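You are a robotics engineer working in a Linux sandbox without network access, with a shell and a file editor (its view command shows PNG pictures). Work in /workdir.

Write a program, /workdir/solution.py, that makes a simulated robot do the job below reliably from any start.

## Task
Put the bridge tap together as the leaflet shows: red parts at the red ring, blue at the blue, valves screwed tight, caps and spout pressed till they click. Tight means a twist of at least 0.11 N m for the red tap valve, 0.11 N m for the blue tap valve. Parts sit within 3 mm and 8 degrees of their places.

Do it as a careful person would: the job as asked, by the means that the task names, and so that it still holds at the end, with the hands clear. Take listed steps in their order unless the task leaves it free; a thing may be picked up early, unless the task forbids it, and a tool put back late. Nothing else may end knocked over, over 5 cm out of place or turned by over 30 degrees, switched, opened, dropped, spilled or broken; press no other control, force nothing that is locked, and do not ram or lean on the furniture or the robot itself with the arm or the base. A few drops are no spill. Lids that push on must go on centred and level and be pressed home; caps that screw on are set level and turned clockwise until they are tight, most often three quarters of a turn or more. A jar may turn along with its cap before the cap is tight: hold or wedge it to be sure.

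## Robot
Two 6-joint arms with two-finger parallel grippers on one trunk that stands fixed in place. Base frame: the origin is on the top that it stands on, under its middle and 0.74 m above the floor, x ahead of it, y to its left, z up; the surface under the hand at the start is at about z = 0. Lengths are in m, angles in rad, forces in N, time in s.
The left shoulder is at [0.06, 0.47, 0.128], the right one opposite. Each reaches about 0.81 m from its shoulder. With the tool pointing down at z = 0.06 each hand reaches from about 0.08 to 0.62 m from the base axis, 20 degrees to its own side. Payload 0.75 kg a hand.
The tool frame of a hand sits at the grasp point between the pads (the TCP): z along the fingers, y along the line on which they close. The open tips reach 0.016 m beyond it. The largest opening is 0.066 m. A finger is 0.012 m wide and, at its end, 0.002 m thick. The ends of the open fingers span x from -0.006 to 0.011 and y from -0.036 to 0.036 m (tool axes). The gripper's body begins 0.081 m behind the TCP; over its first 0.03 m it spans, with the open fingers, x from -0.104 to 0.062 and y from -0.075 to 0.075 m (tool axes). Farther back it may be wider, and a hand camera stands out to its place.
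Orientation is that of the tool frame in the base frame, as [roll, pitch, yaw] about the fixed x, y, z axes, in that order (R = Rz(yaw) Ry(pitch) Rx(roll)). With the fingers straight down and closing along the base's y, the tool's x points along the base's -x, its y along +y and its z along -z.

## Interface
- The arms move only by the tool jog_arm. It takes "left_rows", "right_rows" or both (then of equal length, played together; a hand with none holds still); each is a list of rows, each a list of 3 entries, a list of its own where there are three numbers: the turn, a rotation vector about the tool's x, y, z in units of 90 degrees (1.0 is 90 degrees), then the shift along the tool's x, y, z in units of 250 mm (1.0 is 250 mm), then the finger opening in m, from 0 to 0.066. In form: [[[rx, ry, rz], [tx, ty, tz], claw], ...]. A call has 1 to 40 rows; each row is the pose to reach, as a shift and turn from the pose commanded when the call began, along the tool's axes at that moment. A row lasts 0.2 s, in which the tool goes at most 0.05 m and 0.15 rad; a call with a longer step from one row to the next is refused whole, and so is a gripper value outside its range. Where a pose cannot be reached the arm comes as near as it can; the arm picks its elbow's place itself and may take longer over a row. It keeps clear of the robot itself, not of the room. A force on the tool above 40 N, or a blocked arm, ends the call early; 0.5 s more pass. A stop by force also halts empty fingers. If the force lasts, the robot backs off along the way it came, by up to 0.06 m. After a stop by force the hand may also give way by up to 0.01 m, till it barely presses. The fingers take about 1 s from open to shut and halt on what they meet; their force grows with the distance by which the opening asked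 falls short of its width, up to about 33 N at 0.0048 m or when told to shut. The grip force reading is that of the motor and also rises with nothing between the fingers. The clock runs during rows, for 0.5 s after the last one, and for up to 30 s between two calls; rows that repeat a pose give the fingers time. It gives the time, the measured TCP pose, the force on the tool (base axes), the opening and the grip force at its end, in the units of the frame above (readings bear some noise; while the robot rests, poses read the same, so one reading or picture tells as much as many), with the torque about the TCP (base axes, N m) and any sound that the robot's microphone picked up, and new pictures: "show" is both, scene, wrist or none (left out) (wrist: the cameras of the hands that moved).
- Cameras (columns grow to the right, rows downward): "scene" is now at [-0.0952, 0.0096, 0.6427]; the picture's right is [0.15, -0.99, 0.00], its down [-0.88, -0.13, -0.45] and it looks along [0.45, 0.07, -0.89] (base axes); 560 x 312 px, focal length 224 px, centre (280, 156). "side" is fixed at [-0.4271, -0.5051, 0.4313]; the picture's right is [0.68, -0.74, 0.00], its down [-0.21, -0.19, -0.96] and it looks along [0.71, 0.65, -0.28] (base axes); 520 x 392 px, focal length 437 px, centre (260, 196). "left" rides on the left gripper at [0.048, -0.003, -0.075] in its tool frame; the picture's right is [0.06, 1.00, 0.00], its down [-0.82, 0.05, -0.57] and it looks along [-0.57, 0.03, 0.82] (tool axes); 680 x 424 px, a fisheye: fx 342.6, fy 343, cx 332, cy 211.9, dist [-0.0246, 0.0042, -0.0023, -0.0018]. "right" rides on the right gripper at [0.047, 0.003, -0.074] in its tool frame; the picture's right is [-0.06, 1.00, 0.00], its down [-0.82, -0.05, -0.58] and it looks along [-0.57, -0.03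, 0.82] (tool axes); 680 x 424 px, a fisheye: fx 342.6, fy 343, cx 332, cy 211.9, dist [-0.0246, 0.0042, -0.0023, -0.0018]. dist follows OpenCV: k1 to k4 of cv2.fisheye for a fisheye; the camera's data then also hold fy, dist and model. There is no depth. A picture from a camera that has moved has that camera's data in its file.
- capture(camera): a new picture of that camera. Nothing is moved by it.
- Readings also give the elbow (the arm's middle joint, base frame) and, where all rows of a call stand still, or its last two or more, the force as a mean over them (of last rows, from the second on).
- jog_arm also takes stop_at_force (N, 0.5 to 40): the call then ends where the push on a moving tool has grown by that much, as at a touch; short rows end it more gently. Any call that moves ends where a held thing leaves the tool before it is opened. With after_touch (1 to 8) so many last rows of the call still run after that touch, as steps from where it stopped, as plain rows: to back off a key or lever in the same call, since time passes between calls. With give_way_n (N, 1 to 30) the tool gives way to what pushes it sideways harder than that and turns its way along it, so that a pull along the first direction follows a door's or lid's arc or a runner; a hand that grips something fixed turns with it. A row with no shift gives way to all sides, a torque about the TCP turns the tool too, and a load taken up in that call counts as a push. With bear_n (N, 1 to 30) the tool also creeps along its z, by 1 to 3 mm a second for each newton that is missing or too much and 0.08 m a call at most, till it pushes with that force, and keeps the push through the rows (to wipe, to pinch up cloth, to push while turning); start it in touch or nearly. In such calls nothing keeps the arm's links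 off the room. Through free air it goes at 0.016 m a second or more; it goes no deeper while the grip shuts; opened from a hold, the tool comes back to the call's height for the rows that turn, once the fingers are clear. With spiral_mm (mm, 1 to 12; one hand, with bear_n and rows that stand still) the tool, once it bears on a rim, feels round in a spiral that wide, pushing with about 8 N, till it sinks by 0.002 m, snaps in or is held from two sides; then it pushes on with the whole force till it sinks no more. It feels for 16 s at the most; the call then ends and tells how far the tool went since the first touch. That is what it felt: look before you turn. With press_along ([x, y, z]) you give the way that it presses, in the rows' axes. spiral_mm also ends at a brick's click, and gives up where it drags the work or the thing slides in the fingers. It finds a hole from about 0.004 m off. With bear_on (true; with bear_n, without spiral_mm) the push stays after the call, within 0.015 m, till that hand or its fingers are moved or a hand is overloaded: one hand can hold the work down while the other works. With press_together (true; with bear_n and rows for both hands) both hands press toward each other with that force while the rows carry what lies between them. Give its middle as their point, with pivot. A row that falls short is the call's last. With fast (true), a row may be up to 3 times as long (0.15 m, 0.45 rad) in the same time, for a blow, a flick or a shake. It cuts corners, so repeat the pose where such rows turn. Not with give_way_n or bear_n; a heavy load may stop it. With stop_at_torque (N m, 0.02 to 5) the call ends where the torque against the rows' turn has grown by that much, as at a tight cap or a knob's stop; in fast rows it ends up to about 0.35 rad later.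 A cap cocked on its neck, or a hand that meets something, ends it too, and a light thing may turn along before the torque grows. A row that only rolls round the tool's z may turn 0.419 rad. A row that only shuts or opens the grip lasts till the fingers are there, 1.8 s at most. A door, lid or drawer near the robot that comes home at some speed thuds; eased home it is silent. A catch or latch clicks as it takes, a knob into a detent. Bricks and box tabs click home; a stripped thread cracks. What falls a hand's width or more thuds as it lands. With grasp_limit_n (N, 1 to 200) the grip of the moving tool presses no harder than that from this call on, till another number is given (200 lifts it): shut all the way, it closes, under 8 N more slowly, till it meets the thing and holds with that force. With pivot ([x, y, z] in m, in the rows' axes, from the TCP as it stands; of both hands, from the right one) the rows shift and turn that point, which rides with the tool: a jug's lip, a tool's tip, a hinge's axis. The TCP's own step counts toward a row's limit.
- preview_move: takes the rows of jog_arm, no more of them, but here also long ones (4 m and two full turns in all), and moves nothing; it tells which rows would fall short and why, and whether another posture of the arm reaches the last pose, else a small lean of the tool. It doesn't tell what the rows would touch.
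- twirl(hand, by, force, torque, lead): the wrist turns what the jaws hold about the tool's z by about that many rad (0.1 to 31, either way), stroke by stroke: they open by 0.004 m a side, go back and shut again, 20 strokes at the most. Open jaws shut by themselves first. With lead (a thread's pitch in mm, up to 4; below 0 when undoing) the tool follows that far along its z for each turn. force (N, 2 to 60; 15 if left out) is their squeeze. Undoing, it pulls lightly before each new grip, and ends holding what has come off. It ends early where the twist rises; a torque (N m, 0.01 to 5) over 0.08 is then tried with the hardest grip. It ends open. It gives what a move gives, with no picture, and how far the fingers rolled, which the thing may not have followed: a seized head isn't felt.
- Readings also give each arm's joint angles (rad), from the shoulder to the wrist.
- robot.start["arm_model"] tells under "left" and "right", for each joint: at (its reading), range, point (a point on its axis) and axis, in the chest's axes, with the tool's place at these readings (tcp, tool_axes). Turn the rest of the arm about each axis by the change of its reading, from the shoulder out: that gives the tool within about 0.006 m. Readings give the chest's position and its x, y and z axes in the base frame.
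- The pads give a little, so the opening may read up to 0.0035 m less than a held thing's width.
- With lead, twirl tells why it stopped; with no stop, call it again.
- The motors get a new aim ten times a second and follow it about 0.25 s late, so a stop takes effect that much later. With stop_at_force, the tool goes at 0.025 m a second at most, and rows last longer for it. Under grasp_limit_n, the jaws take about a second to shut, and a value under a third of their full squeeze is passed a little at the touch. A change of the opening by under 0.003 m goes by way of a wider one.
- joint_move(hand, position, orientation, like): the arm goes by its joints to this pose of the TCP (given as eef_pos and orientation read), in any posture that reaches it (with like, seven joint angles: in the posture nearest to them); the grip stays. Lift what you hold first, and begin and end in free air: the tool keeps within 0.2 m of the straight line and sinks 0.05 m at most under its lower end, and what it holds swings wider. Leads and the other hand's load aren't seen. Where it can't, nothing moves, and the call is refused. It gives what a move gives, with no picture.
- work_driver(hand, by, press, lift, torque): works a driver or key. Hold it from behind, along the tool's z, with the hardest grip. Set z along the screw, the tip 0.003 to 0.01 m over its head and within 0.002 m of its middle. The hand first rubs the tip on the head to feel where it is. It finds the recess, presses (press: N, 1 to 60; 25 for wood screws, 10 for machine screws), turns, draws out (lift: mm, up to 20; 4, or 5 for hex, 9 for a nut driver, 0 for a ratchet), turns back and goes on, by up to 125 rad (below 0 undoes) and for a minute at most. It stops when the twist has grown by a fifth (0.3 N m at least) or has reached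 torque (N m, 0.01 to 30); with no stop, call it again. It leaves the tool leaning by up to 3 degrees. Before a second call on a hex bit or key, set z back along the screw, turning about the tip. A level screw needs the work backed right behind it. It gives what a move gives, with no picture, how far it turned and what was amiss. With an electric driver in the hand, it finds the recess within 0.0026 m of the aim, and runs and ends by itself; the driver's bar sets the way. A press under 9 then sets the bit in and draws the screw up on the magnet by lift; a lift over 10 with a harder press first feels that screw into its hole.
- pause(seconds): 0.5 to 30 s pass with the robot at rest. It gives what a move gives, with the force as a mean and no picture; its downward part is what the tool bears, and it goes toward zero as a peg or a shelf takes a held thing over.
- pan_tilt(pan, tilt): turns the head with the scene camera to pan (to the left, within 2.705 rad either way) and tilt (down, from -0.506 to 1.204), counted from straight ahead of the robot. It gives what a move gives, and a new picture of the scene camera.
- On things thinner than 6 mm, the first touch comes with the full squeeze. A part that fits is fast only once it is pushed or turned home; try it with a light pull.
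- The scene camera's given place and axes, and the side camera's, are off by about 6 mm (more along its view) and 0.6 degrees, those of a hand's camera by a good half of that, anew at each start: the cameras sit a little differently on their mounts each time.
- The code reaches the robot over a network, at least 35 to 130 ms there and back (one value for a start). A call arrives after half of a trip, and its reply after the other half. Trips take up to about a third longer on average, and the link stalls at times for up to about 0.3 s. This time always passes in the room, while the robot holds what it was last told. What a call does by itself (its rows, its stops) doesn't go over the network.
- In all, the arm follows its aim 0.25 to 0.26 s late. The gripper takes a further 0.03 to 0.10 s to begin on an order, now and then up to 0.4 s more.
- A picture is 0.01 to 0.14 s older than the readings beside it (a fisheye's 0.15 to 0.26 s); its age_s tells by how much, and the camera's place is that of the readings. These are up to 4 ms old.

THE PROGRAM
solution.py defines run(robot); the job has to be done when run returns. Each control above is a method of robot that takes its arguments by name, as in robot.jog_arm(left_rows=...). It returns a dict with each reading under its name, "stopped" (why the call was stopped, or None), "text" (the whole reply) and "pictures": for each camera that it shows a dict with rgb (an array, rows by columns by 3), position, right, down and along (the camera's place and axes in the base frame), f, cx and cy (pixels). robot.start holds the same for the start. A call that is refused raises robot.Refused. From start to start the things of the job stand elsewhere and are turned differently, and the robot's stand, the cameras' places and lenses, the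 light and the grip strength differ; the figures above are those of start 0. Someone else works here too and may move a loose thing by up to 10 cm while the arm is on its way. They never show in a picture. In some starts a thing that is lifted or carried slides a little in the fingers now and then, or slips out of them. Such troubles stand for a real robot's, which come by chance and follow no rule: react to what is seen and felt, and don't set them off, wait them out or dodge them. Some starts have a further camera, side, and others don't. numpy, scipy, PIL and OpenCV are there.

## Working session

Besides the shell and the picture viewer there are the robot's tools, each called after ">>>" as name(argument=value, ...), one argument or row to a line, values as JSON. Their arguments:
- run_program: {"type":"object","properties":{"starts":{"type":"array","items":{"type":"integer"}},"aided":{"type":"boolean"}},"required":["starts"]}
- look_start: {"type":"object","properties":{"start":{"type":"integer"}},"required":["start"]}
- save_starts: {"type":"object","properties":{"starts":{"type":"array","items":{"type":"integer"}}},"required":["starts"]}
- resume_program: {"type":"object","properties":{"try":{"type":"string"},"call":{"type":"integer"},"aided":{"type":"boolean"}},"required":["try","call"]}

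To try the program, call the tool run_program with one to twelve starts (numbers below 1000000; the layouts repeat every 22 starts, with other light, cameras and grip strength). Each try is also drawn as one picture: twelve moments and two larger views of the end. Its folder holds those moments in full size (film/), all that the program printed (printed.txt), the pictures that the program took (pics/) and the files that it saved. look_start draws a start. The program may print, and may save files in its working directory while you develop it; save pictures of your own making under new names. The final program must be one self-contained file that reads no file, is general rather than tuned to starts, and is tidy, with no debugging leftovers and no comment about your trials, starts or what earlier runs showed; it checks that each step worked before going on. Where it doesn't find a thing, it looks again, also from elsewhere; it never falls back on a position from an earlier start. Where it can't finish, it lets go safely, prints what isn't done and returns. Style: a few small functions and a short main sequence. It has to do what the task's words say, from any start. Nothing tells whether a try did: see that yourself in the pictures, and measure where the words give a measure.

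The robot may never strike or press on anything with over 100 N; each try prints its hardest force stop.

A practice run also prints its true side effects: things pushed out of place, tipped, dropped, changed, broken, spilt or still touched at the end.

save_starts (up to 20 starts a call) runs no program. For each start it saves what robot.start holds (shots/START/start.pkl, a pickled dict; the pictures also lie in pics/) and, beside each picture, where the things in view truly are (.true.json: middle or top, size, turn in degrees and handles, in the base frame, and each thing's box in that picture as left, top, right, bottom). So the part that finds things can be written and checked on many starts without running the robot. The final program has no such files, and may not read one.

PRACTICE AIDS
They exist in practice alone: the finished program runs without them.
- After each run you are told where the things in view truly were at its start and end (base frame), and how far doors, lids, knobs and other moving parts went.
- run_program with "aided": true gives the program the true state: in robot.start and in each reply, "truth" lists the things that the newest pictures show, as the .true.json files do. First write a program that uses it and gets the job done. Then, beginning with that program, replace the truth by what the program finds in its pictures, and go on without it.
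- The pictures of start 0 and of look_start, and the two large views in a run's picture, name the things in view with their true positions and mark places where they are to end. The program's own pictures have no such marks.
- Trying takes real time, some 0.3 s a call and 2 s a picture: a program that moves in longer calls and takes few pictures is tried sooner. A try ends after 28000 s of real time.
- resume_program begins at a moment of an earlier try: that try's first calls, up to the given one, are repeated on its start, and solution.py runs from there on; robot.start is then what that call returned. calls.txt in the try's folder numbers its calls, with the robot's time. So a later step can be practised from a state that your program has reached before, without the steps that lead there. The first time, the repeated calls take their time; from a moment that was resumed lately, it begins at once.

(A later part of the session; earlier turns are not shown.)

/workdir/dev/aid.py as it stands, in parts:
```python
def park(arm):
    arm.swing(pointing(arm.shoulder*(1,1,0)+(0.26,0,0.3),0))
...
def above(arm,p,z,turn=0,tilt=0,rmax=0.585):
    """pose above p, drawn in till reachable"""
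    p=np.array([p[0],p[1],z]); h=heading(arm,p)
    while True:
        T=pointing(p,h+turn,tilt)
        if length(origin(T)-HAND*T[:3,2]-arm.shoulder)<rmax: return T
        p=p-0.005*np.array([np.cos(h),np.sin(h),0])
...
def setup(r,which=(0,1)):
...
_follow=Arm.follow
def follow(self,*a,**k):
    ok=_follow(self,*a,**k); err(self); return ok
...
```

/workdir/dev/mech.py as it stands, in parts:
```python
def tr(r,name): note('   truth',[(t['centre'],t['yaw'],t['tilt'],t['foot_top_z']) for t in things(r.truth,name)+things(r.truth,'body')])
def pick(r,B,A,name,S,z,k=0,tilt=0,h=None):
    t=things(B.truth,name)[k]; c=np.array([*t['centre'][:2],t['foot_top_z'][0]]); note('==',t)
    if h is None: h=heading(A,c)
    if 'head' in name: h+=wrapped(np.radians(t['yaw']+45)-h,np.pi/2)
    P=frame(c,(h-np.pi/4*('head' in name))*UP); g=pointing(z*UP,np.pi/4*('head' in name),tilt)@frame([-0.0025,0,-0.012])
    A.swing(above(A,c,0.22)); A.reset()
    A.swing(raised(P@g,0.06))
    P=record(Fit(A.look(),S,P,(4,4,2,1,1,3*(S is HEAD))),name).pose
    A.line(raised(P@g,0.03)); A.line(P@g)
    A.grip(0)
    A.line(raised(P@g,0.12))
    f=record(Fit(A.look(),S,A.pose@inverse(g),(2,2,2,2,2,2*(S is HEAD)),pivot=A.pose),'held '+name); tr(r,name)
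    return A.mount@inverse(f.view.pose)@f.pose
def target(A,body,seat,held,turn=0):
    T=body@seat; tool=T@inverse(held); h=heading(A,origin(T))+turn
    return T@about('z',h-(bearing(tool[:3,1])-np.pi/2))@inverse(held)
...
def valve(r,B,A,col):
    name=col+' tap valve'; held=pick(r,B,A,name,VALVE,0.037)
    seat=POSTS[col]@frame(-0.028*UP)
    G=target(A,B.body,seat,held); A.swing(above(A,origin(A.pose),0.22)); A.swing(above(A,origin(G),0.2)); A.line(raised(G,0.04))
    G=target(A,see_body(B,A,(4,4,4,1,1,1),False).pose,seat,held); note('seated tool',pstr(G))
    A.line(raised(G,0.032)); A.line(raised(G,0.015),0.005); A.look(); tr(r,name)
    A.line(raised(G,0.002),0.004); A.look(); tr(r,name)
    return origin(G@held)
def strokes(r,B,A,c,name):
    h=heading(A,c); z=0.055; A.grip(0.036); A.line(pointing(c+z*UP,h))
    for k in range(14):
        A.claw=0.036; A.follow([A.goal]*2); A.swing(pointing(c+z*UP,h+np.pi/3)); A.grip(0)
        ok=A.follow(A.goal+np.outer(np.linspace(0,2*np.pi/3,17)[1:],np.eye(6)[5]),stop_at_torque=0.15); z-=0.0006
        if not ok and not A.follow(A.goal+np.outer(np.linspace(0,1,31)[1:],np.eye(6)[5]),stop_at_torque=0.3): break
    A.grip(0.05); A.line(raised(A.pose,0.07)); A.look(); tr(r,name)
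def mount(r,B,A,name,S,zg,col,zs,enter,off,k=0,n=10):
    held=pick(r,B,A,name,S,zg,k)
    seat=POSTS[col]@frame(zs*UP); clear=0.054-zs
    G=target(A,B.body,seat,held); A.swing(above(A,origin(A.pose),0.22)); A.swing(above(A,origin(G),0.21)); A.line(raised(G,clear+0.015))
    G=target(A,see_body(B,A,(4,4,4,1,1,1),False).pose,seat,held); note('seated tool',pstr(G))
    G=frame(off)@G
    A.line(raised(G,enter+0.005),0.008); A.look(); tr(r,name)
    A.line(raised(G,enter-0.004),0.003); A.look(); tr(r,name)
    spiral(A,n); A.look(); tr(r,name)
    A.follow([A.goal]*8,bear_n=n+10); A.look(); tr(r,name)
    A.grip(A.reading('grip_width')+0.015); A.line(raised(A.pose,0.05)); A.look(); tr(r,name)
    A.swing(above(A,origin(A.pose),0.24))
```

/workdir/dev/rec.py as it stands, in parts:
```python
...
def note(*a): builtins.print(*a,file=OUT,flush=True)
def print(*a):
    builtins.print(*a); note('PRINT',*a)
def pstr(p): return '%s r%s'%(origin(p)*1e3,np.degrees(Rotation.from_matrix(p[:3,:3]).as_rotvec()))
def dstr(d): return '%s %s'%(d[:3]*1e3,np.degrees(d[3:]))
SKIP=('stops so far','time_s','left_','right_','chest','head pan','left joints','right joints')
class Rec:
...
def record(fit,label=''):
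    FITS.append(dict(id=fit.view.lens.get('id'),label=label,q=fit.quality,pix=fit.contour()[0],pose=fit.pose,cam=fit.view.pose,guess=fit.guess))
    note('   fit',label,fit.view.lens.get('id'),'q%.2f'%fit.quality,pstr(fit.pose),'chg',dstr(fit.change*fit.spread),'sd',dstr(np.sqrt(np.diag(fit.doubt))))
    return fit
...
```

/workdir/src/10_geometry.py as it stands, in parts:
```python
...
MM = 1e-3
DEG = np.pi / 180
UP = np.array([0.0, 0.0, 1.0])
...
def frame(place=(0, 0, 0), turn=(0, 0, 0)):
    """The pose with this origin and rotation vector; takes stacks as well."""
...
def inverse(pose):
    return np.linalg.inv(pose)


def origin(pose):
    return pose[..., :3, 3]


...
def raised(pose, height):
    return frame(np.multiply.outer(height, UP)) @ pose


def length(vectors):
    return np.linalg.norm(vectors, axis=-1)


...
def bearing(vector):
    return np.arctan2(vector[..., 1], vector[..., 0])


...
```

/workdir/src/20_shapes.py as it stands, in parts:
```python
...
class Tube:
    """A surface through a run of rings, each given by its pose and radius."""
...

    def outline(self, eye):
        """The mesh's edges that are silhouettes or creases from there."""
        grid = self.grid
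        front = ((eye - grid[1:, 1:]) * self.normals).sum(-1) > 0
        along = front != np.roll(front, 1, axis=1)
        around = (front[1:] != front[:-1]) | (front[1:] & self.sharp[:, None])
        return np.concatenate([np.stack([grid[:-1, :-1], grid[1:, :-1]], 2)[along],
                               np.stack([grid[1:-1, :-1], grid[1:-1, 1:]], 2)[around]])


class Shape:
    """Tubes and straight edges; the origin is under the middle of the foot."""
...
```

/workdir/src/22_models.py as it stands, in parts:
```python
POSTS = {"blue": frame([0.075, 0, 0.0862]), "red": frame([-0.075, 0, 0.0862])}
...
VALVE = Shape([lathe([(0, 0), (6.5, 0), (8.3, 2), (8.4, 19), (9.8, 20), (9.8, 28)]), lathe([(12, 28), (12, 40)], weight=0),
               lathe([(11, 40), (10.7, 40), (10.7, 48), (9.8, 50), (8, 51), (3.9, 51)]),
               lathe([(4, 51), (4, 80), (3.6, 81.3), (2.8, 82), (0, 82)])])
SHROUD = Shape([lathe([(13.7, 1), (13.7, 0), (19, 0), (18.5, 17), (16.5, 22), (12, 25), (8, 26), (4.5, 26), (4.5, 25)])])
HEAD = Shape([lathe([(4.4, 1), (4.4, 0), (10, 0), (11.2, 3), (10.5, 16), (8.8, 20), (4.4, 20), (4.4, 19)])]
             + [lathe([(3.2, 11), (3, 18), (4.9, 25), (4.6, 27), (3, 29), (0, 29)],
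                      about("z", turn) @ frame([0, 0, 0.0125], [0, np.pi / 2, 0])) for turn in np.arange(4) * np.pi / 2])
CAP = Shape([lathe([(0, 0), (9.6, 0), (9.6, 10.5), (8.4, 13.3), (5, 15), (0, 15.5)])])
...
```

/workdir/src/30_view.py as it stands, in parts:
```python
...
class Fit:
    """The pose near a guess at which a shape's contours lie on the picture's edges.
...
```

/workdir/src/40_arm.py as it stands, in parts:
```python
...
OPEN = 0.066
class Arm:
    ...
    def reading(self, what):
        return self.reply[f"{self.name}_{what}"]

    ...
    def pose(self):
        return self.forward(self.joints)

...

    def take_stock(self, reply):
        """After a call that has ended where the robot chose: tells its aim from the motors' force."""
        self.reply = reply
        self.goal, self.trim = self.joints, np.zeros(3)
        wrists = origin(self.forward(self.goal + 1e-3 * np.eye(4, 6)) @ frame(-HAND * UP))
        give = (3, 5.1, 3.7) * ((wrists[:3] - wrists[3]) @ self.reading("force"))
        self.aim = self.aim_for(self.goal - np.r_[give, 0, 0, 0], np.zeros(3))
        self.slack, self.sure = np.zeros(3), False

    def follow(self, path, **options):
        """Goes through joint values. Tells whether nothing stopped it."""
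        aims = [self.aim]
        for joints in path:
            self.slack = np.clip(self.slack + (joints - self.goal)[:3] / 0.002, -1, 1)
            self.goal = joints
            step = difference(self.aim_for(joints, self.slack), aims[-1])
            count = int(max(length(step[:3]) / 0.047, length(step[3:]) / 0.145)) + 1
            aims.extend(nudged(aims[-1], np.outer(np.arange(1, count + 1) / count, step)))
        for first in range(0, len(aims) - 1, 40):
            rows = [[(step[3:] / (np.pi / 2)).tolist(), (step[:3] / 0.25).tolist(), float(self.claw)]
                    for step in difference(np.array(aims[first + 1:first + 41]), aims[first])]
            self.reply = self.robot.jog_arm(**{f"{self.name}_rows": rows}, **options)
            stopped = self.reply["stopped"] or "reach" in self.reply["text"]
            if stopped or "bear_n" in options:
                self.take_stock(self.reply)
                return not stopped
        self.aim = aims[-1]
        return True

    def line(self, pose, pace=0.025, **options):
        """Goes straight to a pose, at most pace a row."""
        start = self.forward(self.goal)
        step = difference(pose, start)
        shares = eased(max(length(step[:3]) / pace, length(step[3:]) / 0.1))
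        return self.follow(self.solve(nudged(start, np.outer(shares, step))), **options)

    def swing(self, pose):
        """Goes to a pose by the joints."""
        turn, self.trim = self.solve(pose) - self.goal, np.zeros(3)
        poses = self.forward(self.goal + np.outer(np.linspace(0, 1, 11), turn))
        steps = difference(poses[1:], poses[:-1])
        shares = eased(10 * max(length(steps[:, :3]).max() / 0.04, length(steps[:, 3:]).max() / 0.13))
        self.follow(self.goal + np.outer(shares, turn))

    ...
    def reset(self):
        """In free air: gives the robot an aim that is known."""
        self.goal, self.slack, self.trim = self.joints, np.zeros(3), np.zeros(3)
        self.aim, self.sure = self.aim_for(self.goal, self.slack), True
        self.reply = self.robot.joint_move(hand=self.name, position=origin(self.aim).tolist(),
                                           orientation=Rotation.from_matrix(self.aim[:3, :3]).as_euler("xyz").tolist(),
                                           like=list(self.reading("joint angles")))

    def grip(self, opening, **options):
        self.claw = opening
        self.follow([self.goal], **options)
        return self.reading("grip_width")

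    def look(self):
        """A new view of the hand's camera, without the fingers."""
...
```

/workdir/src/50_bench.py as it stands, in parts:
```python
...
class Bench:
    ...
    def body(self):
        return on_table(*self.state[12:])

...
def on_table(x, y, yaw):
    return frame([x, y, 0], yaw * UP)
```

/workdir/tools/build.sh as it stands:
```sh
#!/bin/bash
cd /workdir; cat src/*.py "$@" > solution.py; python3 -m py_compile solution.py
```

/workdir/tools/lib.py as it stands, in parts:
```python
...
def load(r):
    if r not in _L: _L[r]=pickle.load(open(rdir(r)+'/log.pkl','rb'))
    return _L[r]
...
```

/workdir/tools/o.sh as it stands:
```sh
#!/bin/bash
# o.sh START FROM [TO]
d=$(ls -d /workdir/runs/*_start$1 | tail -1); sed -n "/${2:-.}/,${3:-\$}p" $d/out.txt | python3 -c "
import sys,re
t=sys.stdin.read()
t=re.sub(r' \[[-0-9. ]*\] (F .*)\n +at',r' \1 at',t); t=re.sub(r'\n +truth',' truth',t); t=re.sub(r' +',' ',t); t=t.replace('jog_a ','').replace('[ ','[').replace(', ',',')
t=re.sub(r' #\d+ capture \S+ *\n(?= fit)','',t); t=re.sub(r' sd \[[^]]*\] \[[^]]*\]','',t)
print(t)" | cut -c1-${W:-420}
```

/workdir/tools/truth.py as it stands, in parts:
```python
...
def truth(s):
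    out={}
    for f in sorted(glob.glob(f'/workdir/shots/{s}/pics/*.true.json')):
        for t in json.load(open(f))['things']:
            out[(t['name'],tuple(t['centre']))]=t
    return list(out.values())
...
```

View /workdir/v/a.png

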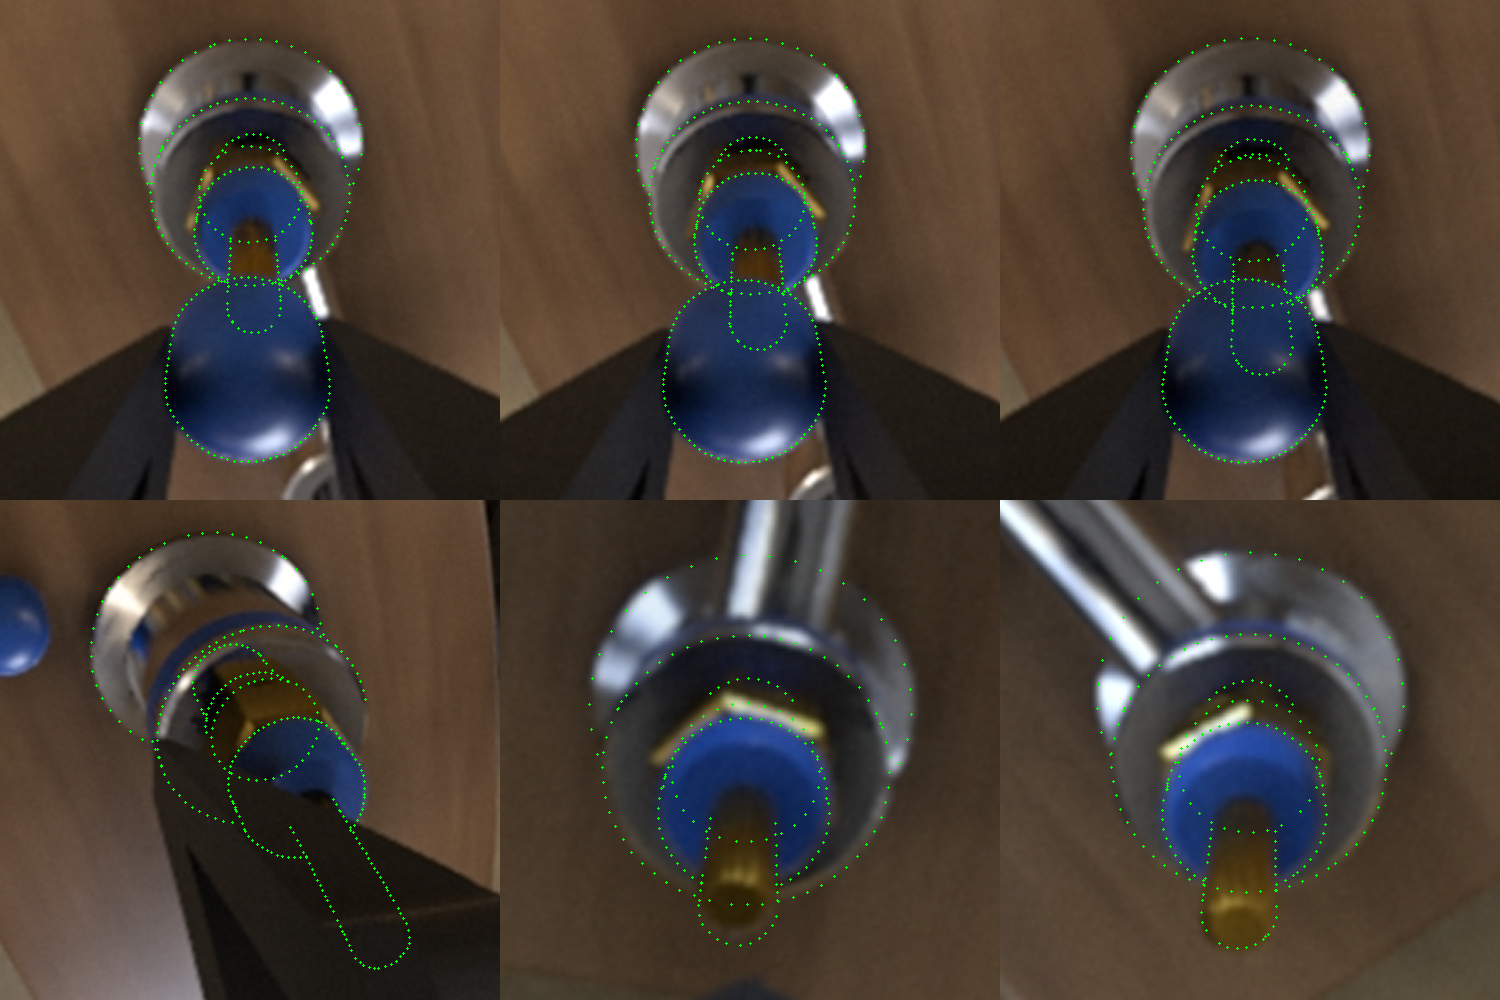

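```bash
cd /workdir && python3 - <<'E'
import pickle,glob
seen=set()
for f in sorted(glob.glob('runs/*/log.pkl')):
    L=pickle.load(open(f,'rb')); L=L['log'] if isinstance(L,dict) else L
    for n,k,o in L[1:]:
        for l in o.get('text','').split('\n'):
            if not l.startswith(('time_s','left_','right_','chest','head pan','left joints','right joints','stops so')) and l[:14] not in seen: seen.add(l[:14]); print(f[5:8],l[:420],'|',str(o.get('stopped'))[:40])
s=open('src/40_arm.py').read()
a=s.index("    def take_stock("); b=s.index("    def follow(")
s=s[:a]+s[b:]
s=s.replace('''            stopped = self.reply["stopped"] or "reach" in self.reply["text"]
            if stopped or "bear_n" in options:
                self.take_stock(self.reply)
                return not stopped
''','''            if self.reply["stopped"] or "commanded pose" in self.reply["text"]:
                self.aim, self.sure, self.goal, self.trim = self.read_pose, False, self.joints, np.zeros(3)
                return False
''')
open('src/40_arm.py','w').write(s)
s=open('src/20_shapes.py').read()
s=s.replace('''    def outline(self, eye):
        """The mesh's''','''    def moved(self, pose):
        return Tube(pose @ self.poses, self.radii, self.weight)

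    def outline(self, eye):
        """The mesh's''')
open('src/20_shapes.py','w').write(s)
s=open('dev/mech.py').read()
s=s.replace("    A.swing(above(A,c,0.22)); A.reset()\n    A.swing(raised(P@g,0.06))\n    P=record(Fit(A.look(),S,P,(4,4,2,1,1,3*(S is HEAD))),name).pose\n","""    A.claw=OPEN; A.swing(above(A,c,0.22)); A.reset()
    A.swing(raised(P@g,0.06))
    f=record(Fit(A.look(),S,P,(4,4,2,1,1,3*(S is HEAD))),name); P=f.pose
    if f.quality<0.2:
        A.swing(above(A,c,0.22)); park(A); r.capture(camera='scene'); B.truth=r.truth; return pick(r,B,A,name,S,z,k,tilt)
""")
a=s.index("def mount")
s=s[:a]+'''SPINDLE=VALVE.tubes[3].moved(frame(-0.028*UP))
def mount(r,B,A,name,S,zg,col,zs,enter,under,k=0,n=24):
    held=pick(r,B,A,name,S,zg,k)
    seat=POSTS[col]@frame(zs*UP); clear=0.054-zs
    G=target(A,B.body,seat,held); A.swing(above(A,origin(A.pose),0.22)); A.swing(above(A,origin(G),0.21)); A.line(raised(G,clear+0.035))
    v=A.look(); post=B.body@POSTS[col]
    if S is CAP: post=frame(origin(post),B.hyaw*UP)
    post=record(Fit(v,under,post,(3,3,1,.5,.5,5*(S is CAP))),'stack').pose
    f=record(Fit(v,S,v.pose@inverse(A.mount)@held,(1,1,1,1,1,2*(S is HEAD))),'held'); held=A.mount@inverse(v.pose)@f.pose
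    G=target(A,post,frame(zs*UP),held); note('seated tool',pstr(G))
    rng=np.random.default_rng(1); hits=[]
    for i in range(n+20):
        off=np.r_[rng.uniform(-2.5,2.5,2),0]*MM*(i>0) if i<n else np.mean(hits,0)*(1,1,0)+np.r_[rng.normal(0,.5,2),0]*MM
        H=frame(off)@G
        A.line(raised(H,enter+0.008),0.008); A.line(raised(H,enter+0.003),0.003); a=origin(A.pose)-origin(G)
        A.line(raised(H,enter-0.005),0.003); b=origin(A.pose)-origin(G)
        note('PECK',name,(a-enter*UP)*1e3,(b-enter*UP)*1e3,A.reading('force'))
        if b[2]<enter-0.0025:
            hits.append(b)
            if i>=n: break
    A.look(); tr(r,name)
    for z in (0.004,0,-0.004,-0.008,-0.012,-0.016,-0.02): A.line(raised(H,min(z,enter-0.005)),0.004); note('PUSH',z,(origin(A.pose)-origin(G))*1e3,A.reading('force'),[l for l in A.reply['text'].split('\\n') if not l.startswith(SKIP)])
    A.look(); tr(r,name); B.hyaw=bearing((A.pose@held)[:3,0])
    A.line(A.pose); A.grip(A.reading('grip_width')+0.015); A.line(raised(A.pose,0.05)); A.look(); tr(r,name)
    A.swing(above(A,origin(A.pose),0.24))
'''
open('dev/mech.py','w').write(s)
E
cat > dev/e8.py <<'E'

def main(r):
    B=setup(r,(1,0)); L,R=B.arms
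    strokes(r,B,L,valve(r,B,L,'red'),'red tap')
    mount(r,B,L,'shroud',SHROUD,0.012,'red',0,0.030,Shape([t.moved(frame(-0.028*UP)) for t in VALVE.tubes[1:]]))
    mount(r,B,L,'head',HEAD,0.012,'red',0.026,0.028,Shape([SPINDLE]+SHROUD.tubes))
    park(L)
    mount(r,B,R,'red index',CAP,0.009,'red',0.046,0.008,Shape([SPINDLE]+[t.moved(frame(0.026*UP)) for t in HEAD.tubes]))
E
tools/build.sh dev/rec.py dev/aid.py dev/mech.py dev/e8.py; python3 - <<'E'
import sys; sys.path.insert(0,'/workdir/tools')
from lib import *; from truth import truth
for s in range(22):
    T=truth(s)+(truth(s+22) if s<18 else []); b=[t for t in T if 'body' in t['name']][0]; P=on_table(*b['centre'][:2],b['yaw']*DEG)
    sp=[t for t in T if 'spout' in t['name']][0]
    print(s,b['centre'][:2],b['yaw'],*[(c,[int(1e3*length(origin(P@p)[:2]-o)) for o in((.06,.47),(.06,-.47),(0,0))]) for c,p in POSTS.items()],'spout',sp['centre'][:2],sp['yaw'])
E
```

```text
003 taken | None
003 right hand out of reach, approached as far as the arm can: row 3 (row 3: the arm is stretched; short by 0.013 m and 0.0 rad) | None
003 left hand would fall short: row 2, 3, 4 (row 2: the arm is stretched; short by 0.102 m and 0.419 rad; no clear posture reaches the last pose from here) | None
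007 the left wrist leant on something, up to 11 N | None
009 stopped in row 7 (right hand): the force on the tool passed its limit at 40 N (the readings are from after the stop); the commanded pose is now the measured one | stopped in row 7 (right hand): the force
010 fingers rolled: 3.037 | the arm has no room for the strokes
010 strokes: 5 | the arm has no room for the strokes
010 stopped: the arm has no room for the strokes | the arm has no room for the strokes
010 strokes: 6 | None
013 the left tool went since the first touch: [-0.0021, 0.0053, 0.0] | None
013 the right tool went since the first touch: [0.0279, -0.0172, -0.0644] | stopped in row 2 (right hand): it sank a
0 [0.146, 0.053] -87.0 ('blue', [500, 457, 151]) ('red', [351, 603, 191]) spout [0.325, -0.292] -87.0
1 [0.284, -0.045] -171.0 ('blue', [547, 439, 217]) ('red', [584, 528, 359]) spout [0.332, -0.372] -102.0
2 [0.278, -0.064] -24.0 ('blue', [633, 472, 359]) ('red', [525, 461, 212]) spout [0.367, -0.375] -90.0
3 [0.274, 0.048] -2.0 ('blue', [513, 590, 351]) ('red', [441, 538, 205]) spout [0.292, -0.262] -84.0
4 [0.275, -0.027] -140.0 ('blue', [567, 425, 230]) ('red', [525, 561, 333]) spout [0.338, -0.372] -86.0
5 [0.256, -0.034] -94.0 ('blue', [609, 408, 273]) ('red', [474, 549, 264]) spout [0.329, -0.394] -98.0
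6 [0.285, -0.012] -93.0 ('blue', [599, 442, 294]) ('red', [467, 579, 295]) spout [0.324, -0.399] -97.0
7 [0.213, 0.03] 117.0 ('blue', [391, 579, 203]) ('red', [540, 471, 249]) spout [0.339, -0.341] -79.0
8 [0.244, -0.03] -152.0 ('blue', [548, 421, 189]) ('red', [527, 537, 310]) spout [0.367, -0.375] -90.0
9 [0.224, -0.026] -149.0 ('blue', [543, 417, 172]) ('red', [511, 533, 288]) spout [0.385, -0.42] -88.0
10 [0.276, -0.027] -26.0 ('blue', [600, 498, 348]) ('red', [487, 498, 208]) spout [0.351, -0.412] -93.0
11 [0.297, 0.11] -85.0 ('blue', [498, 560, 305]) ('red', [366, 694, 344]) spout [0.357, -0.22] -85.0
12 [0.258, 0.084] 31.0 ('blue', [435, 648, 344]) ('red', [445, 532, 198]) spout [0.344, -0.275] -97.0
13 [0.263, -0.034] -122.0 ('blue', [590, 406, 243]) ('red', [502, 555, 304]) spout [0.324, -0.419] -98.0
14 [0.236, 0.09] 173.0 ('blue', [384, 578, 189]) ('red', [462, 605, 320]) spout [0.308, -0.231] -88.0
15 [0.249, 0.109] -91.0 ('blue', [474, 537, 250]) ('red', [343, 681, 310]) spout [0.326, -0.27] -99.0
16 [0.231, -0.033] -10.0 ('blue', [571, 489, 308]) ('red', [499, 460, 158]) spout [0.359, -0.403] -92.0
17 [0.189, 0.203] -157.0 ('blue', [302, 646, 211]) ('red', [309, 729, 347]) spout [0.349, -0.169] -82.0
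18 [0.258, -0.01] -156.0 ('blue', [526, 448, 193]) ('red', [522, 558, 327]) spout [0.355, -0.328] -88.0
19 [0.244, 0.063] -33.0 ('blue', [511, 550, 307]) ('red', [385, 586, 208]) spout [0.336, -0.27] -90.0
20 [0.23, -0.033] 176.0 ('blue', [506, 452, 157]) ('red', [564, 496, 307]) spout [0.304, -0.337] -92.0
21 [0.249, -0.028] 80.0 ('blue', [469, 554, 266]) ('red', [598, 408, 257]) spout [0.327, -0.36] -89.0
```

```bash
cd /workdir && sed -i 's/or "commanded pose" in self.reply\["text"\]/or "out of reach" in self.reply["text"]/' src/40_arm.py && tools/build.sh dev/rec.py dev/aid.py dev/mech.py dev/e8.py
```

```text
(no output)
```

>>> run_program(
  starts=[0],
  aided=true,
)

```text
start 0: the program crashed; ended at 515 s after 281 calls; force stops 0; side effects: mt head0 is still touched; picture: runs/014_start0/film.png
truly, at the start (base frame, m): bridge tap body middle [0.146, 0.053, 0.047], turned -87.0 degrees; valve shroud middle [0.224, 0.405, 0.022], turned -171.0 degrees; cross head middle [0.395, 0.165, 0.01], turned -121.0 degrees; valve shroud middle [0.309, 0.101, 0.013], turned 78.0 degrees; cross head middle [0.239, 0.546, 0.01], turned 67.0 degrees; red tap valve middle [0.463, 0.338, 0.05], turned 130.0 degrees; red index cap middle [0.273, -0.093, 0.008], turned 113.0 degrees; blue tap valve middle [0.324, 0.258, 0.05], turned 72.0 degrees; blue index cap middle [0.346, -0.204, 0.017], turned 106.0 degrees; swan neck spout middle [0.325, -0.292, 0.102], turned -87.0 degrees; bridge tap parts board middle [0.325, 0.375, 0.021], turned -90.0 degrees; bridge tap parts board middle [0.281, -0.254, 0.05], turned -87.0 degrees; bridge tap leaflet middle [0.607, 0.0, 0.133], turned -90.0 degrees
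truly, at the end (base frame, m): bridge tap body middle [0.146, 0.054, 0.047], turned -87.0 degrees; valve shroud middle [0.152, 0.124, 0.129], turned -168.0 degrees; cross head middle [0.129, 0.131, 0.15], turned -124.0 degrees; valve shroud middle [0.309, 0.101, 0.013], turned 78.0 degrees; cross head middle [0.239, 0.546, 0.01], turned 67.0 degrees; red tap valve middle [0.142, 0.128, 0.099], turned 74.0 degrees; red index cap middle [0.273, -0.093, 0.008], turned 113.0 degrees; blue tap valve middle [0.325, 0.253, 0.05], turned 74.0 degrees; blue index cap middle [0.346, -0.204, 0.017], turned 106.0 degrees; swan neck spout middle [0.325, -0.292, 0.102], turned -87.0 degrees; brown spares box left lid wing middle [0.439, -0.609, 0.002], turned to 0.0 degrees (shut 90.0, open 0.0); bridge tap parts board middle [0.323, 0.37, 0.021], turned -89.0 degrees; bridge tap parts board middle [0.281, -0.254, 0.05], turned -87.0 degrees; brown spares box tuck flap middle [0.56, -0.518, 0.002], turned to -0.0 degrees (shut 90.0, open 0.0); brown spares box left back ear middle [0.425, -0.708, 0.002], turned to 0.0 degrees (shut 90.0, open 0.0); brown spares box lid middle [0.56, -0.611, 0.002], turned to -0.0 degrees (shut 90.0, open 0.0)
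truly, parts that move: brown spares box left lid wing turns from 90 (shut) to 0 (open) degrees: 0 at the start, 0 to 0 on the way, 0 at the end; brown spares box tuck flap turns from 90 (shut) to 0 (open) degrees: -0 at the start, -0 to -0 on the way, -0 at the end; brown spares box left back ear turns from 90 (shut) to 0 (open) degrees: 0 at the start, 0 to 0 on the way, 0 at the end; brown spares box lid turns from 90 (shut) to 0 (open) degrees: -0 at the start, -0 to -0 on the way, -0 at the end
  return _methods._mean(a, axis=axis, dtype=dtype,
  ret = ret.dtype.type(ret / rcount)
Traceback (most recent call last):
  File "solution.py", line 525, in run
    try: main(r)
         ~~~~^^^
  File "solution.py", line 637, in main
    mount(r,B,L,'head',HEAD,0.012,'red',0.026,0.028,Shape([SPINDLE]+SHROUD.tubes))
    ~~~~~^^^^^^^^^^^^^^^^^^^^^^^^^^^^^^^^^^^^^^^^^^^^^^^^^^^^^^^^^^^^^^^^^^^^^^^^^
  File "solution.py", line 619, in mount
    off=np.r_[rng.uniform(-2.5,2.5,2),0]*MM*(i>0) if i<n else np.mean(hits,0)*(1,1,0)+np.r_[rng.normal(0,.5,2),0]*MM
                                                              ~~~~~~~~~~~~~~~^~~~~~~~
TypeError: can't multiply sequence by non-int of type 'numpy.float64'
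```

```bash
cd /workdir && W=300 tools/o.sh 0 '==' | sed -E 's/,\(\[0.14[0-9]*,0.05[0-9]*,0.047\][^)]*\)//' | grep -E "^ fit|PECK|PUSH|truth|stopped|Error|leant"
```

```text
 fit red tap valve L6 q0.52 [467.2 341.2 7.2] r[-0.5 -1. -18.1] chg [3. 4.3 -1.8] [-0.3 -1. 0. ]
 fit held red tap valve L7 q0.60 [466.4 342. 130.4] r[0. 1.5 -17.8] chg [-1.7 -0.1 -2.5] [-0. 2.8 0. ] truth [([0.464,0.338,0.171],132.0,1,[0.131,0.212])]
 fit body L8 q0.48 [147.4 54.6 0.3] r[-0. 0.2 -86.7] chg [-0.4 0.1 0.3] [-0.2 0.2 -0.1]
 #46 capture ['L9'] truth [([0.142,0.13,0.117],74.0,2,[0.076,0.159])]
 #48 capture ['L10'] truth [([0.142,0.128,0.104],74.0,0,[0.064,0.145])]
 #90 t201 l 16 {'stop_at_torque': 0.15} F [0.9,0.0,0.8] Tz -0.11 w21.1 33.0 ['stopped in row 3 (left hand): the torque grew by the amount asked; the commanded pose is now the measured one'] at [142.6 129.1 104.9] err [0. 0. 0.]
 #91 t202 l 30 {'stop_at_torque': 0.3} F [-0.5,1.4,0.6] Tz -0.05 w21.1 33.0 ['stopped in row 4 (left hand): the torque grew by the amount asked; the commanded pose is now the measured one'] at [142.7 129.1 104.9] err [0. 0. 0.]
 #94 capture ['L11'] truth [([0.142,0.129,0.099],74.0,0,[0.058,0.14])]
 fit shroud L12 q0.29 [227. 406.7 7.9] r[-0. 0.3 -21.6] chg [2.1 2.7 -1.1] [-0.1 0.3 0. ]
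 fit held shroud L13 q0.45 [224.9 407.7 124.3] r[-0.1 -0.7 -21.6] chg [3. -0.4 4. ] [-0.2 -0.5 0. ] truth [([0.219,0.407,0.141],-163.0,2,[0.127,0.155]),([0.309,0.101,0.013],78.0,0,[0.0,0.026])]
 fit stack L14 q0.29 [149.9 120.6 86.6] r[0. 0.1 -86.6] chg [8.9 6.5 0.4] [-0. 0.1 0. ]
 fit held L14 q0.29 [143.8 130.8 175. ] r[0.3 0.1 -76.2] chg [0. 0.5 -0.1] [-0.1 0. 0. ]
PECK shroud [-0.3 0.8 2.9] [-0.1 1.2 -4.3] [0.9,-0.3,4.4]
PECK shroud [-1.4 2.2 2.7] [-1.7 3.5 -4.5] [1.0,-0.6,4.4]
PECK shroud [-0.7 0.7 2.6] [-0.8 0.5 -5.2] [1.2,1.1,4.7]
PECK shroud [2.5 0.7 3.8] [2.5 0.7 -4.8] [1.5,-1.9,3.9]
PECK shroud [0.1 -1.3 2.7] [0.1 -1.2 -5.6] [1.3,-0.3,6.8]
PECK shroud [1.1 1.1 2.7] [0.8 1.3 -4.5] [0.2,-1.4,3.6]
PECK shroud [-0.6 2.1 1.8] [-0.6 2. -5.2] [0.7,-2.2,3.7]
PECK shroud [-1.8 1.3 2. ] [-1.5 0.3 -4.3] [-0.1,-1.3,4.9]
PECK shroud [-2.1 -0. 3.5] [-2.4 0.8 -4.5] [-0.2,0.6,2.7]
PECK shroud [-2.1 -0.2 3.3] [-2. -0.6 -4.2] [-0.1,-0.3,4.1]
PECK shroud [0.5 -0.8 4.2] [0.4 -0.6 -4.9] [1.1,-1.2,4.5]
PECK shroud [-0.8 3.3 3.9] [-0.8 4.1 -5.2] [1.0,1.2,2.3]
PECK shroud [2.8 2. 4. ] [2.6 2.4 -4.2] [0.2,-1.5,3.9]
PECK shroud [0.2 -0.2 2.9] [0. 0.2 -4.8] [-0.4,-0.9,3.6]
PECK shroud [-2.5 3.5 3. ] [-2. 3.1 -4. ] [-0.3,-1.0,3.8]
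PECK shroud [-0.5 -0.5 5.1] [-0.3 -0.4 -4.4] [0.0,-0.8,3.7]
PECK shroud [0.2 2.7 2.3] [0.2 2.9 -3.7] [0.3,-0.2,4.4]
PECK shroud [0.3 3.9 4.6] [0.6 3.6 -4.2] [0.2,0.0,4.1]
PECK shroud [-2.1 1.3 2.6] [-2.5 1.5 -3.3] [1.2,-1.2,3.7]
PECK shroud [-0.9 -1.1 3.4] [-0.6 -1.7 -3.8] [-0.3,-0.8,3.6]
PECK shroud [0.1 3.5 3.8] [0.2 2.7 -4.8] [1.0,-2.3,4.1]
PECK shroud [0.1 -0.2 4. ] [0.5 -0.5 -2.8] [0.2,-0.6,3.9]
PECK shroud [1.8 1.6 3.9] [2.1 1.3 -3.4] [0.7,-0.1,5.0]
PECK shroud [-0.3 2.5 3.1] [-0.4 2.2 -3.7] [0.6,-1.3,4.4]
PECK shroud [-1.1 2.6 4.5] [-0.9 2.6 -3.8] [0.4,-1.2,4.6]
 #183 capture ['L15'] truth [([0.146,0.128,0.131],142.0,1,[0.118,0.145]),([0.309,0.101,0.013],78.0,0,[0.0,0.026])]
PUSH 0.004 [-0.8 0.5 18.3] [0.4,2.6,24.3] []
PUSH 0 [-0.9 -0.6 15.1] [-1.4,5.0,25.8] []
PUSH -0.004 [-0.7 -1.4 14. ] [-1.2,6.2,27.5] []
PUSH -0.008 [-0.7 -1.8 8.2] [0.2,0.2,26.8] []
PUSH -0.012 [-0.5 -1.4 -1.8] [2.0,-1.3,18.1] []
PUSH -0.016 [-0.3 -2.3 -3.4] [0.7,-3.8,20.3] []
PUSH -0.02 [-0.3 -3.5 -7.2] [1.1,-5.4,20.7] []
 #191 capture ['L16'] truth [([0.146,0.125,0.126],153.0,32,[0.101,0.151]),([0.309,0.101,0.013],78.0,0,[0.0,0.026])]
 #195 capture ['L17'] truth [([0.144,0.124,0.126],155.0,34,[0.101,0.151]),([0.309,0.101,0.013],78.0,0,[0.0,0.026])]
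 fit head L18 q0.43 [397.4 167.8 0.5] r[0.5 -0.1 -121.4] chg [-3.7 0.6 0.5] [0.3 0.3 -0.4]
 fit held head L19 q0.38 [398.9 168.6 123.3] r[1.8 -1.3 -121.1] chg [0.9 0.3 -2.1] [-1.1 -0.3 0. ] truth [([0.396,0.165,0.131],-122.0,0,[0.121,0.141]),([0.239,0.546,0.01],67.0,0,[0.0,0.02])]
 fit stack L20 q0.25 [133.7 129.5 86.3] r[0.1 -0.1 -86.6] chg [-1. -9.2 0.1] [0.2 0. 0. ]
 fit held L20 q0.43 [142.2 132.3 175.3] r[0.1 0.5 -122.6] chg [-0.1 -0.4 0.5] [-0.3 0.2 -1.1]
PECK head [-0. 0.4 7. ] [-0.1 -0.4 6.8] [0.1,-0.8,25.9]
PECK head [-2.3 3.5 6.9] [-3.1 3.5 6.2] [-0.9,3.3,25.4]
PECK head [-2.8 -1.3 6.4] [-7.7 -3. 2.5] [-4.6,-2.1,14.1]
PECK head [1.7 -0.4 7.7] [2.1 -1.1 7.7] [0.8,1.0,26.8]
PECK head [0.5 -1.5 7.7] [0.6 -1.6 7.6] [0.2,2.7,27.6]
PECK head [1.8 1.1 7.9] [2.1 -0.1 7.7] [-0.5,0.7,25.8]
PECK head [-1.9 1.8 6.8] [-2.1 1.6 6.5] [-1.1,1.7,26.2]
PECK head [-2.4 0.9 6.6] [-3.2 0.4 5.9] [-2.8,10.6,17.7]
PECK head [-3.2 0.1 5.1] [-4.6 -0.5 2.1] [-1.0,0.3,18.3]
PECK head [-2.4 -0.3 5.7] [-4.5 -0.7 2.1] [-2.3,5.7,16.2]
PECK head [1.1 -0.8 7.5] [1.2 -0.7 7.3] [-0.6,2.4,27.2]
PECK head [-0.8 2.8 6.4] [-3.7 2.3 2.2] [-0.8,2.0,19.0]
PECK head [1.9 1.4 7.7] [2.1 0.4 7.6] [0.4,0.2,26.8]
PECK head [0.3 -0.4 7.4] [0.5 -0.6 7.3] [-0.1,2.4,29.6]
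PECK head [-2.9 3.1 4.9] [-3.7 3. 2.3] [-0.8,1.3,17.8]
PECK head [-1.3 -2.7 6.4] [-4.5 -2.8 1.8] [-1.7,-2.3,17.0]
PECK head [-0.3 1.9 6.8] [-3.8 1.4 2.2] [-2.2,1.5,19.7]
PECK head [0.9 2.9 7.3] [1.4 1.5 7.3] [0.8,0.7,27.3]
PECK head [-3.3 0.5 4.7] [-4.3 0.2 2. ] [-1.2,1.8,16.4]
PECK head [-1.4 -2.3 6.4] [-4.2 -1.9 2. ] [-1.9,1.5,16.9]
PECK head [0.3 2.1 6.9] [-3.6 1.5 2.4] [-3.0,1.8,19.6]
PECK head [-1. -1.4 6.6] [-4.4 -1. 2.1] [-2.2,1.3,17.7]
PECK head [1.2 -0. 7.3] [1.5 -0.5 7.2] [-1.2,2.1,26.2]
PECK head [-0.6 1.9 6.8] [-3.6 1.7 2.4] [-1.2,1.3,17.9]
TypeError: can't multiply sequence by non-int of type 'numpy.float64'
```

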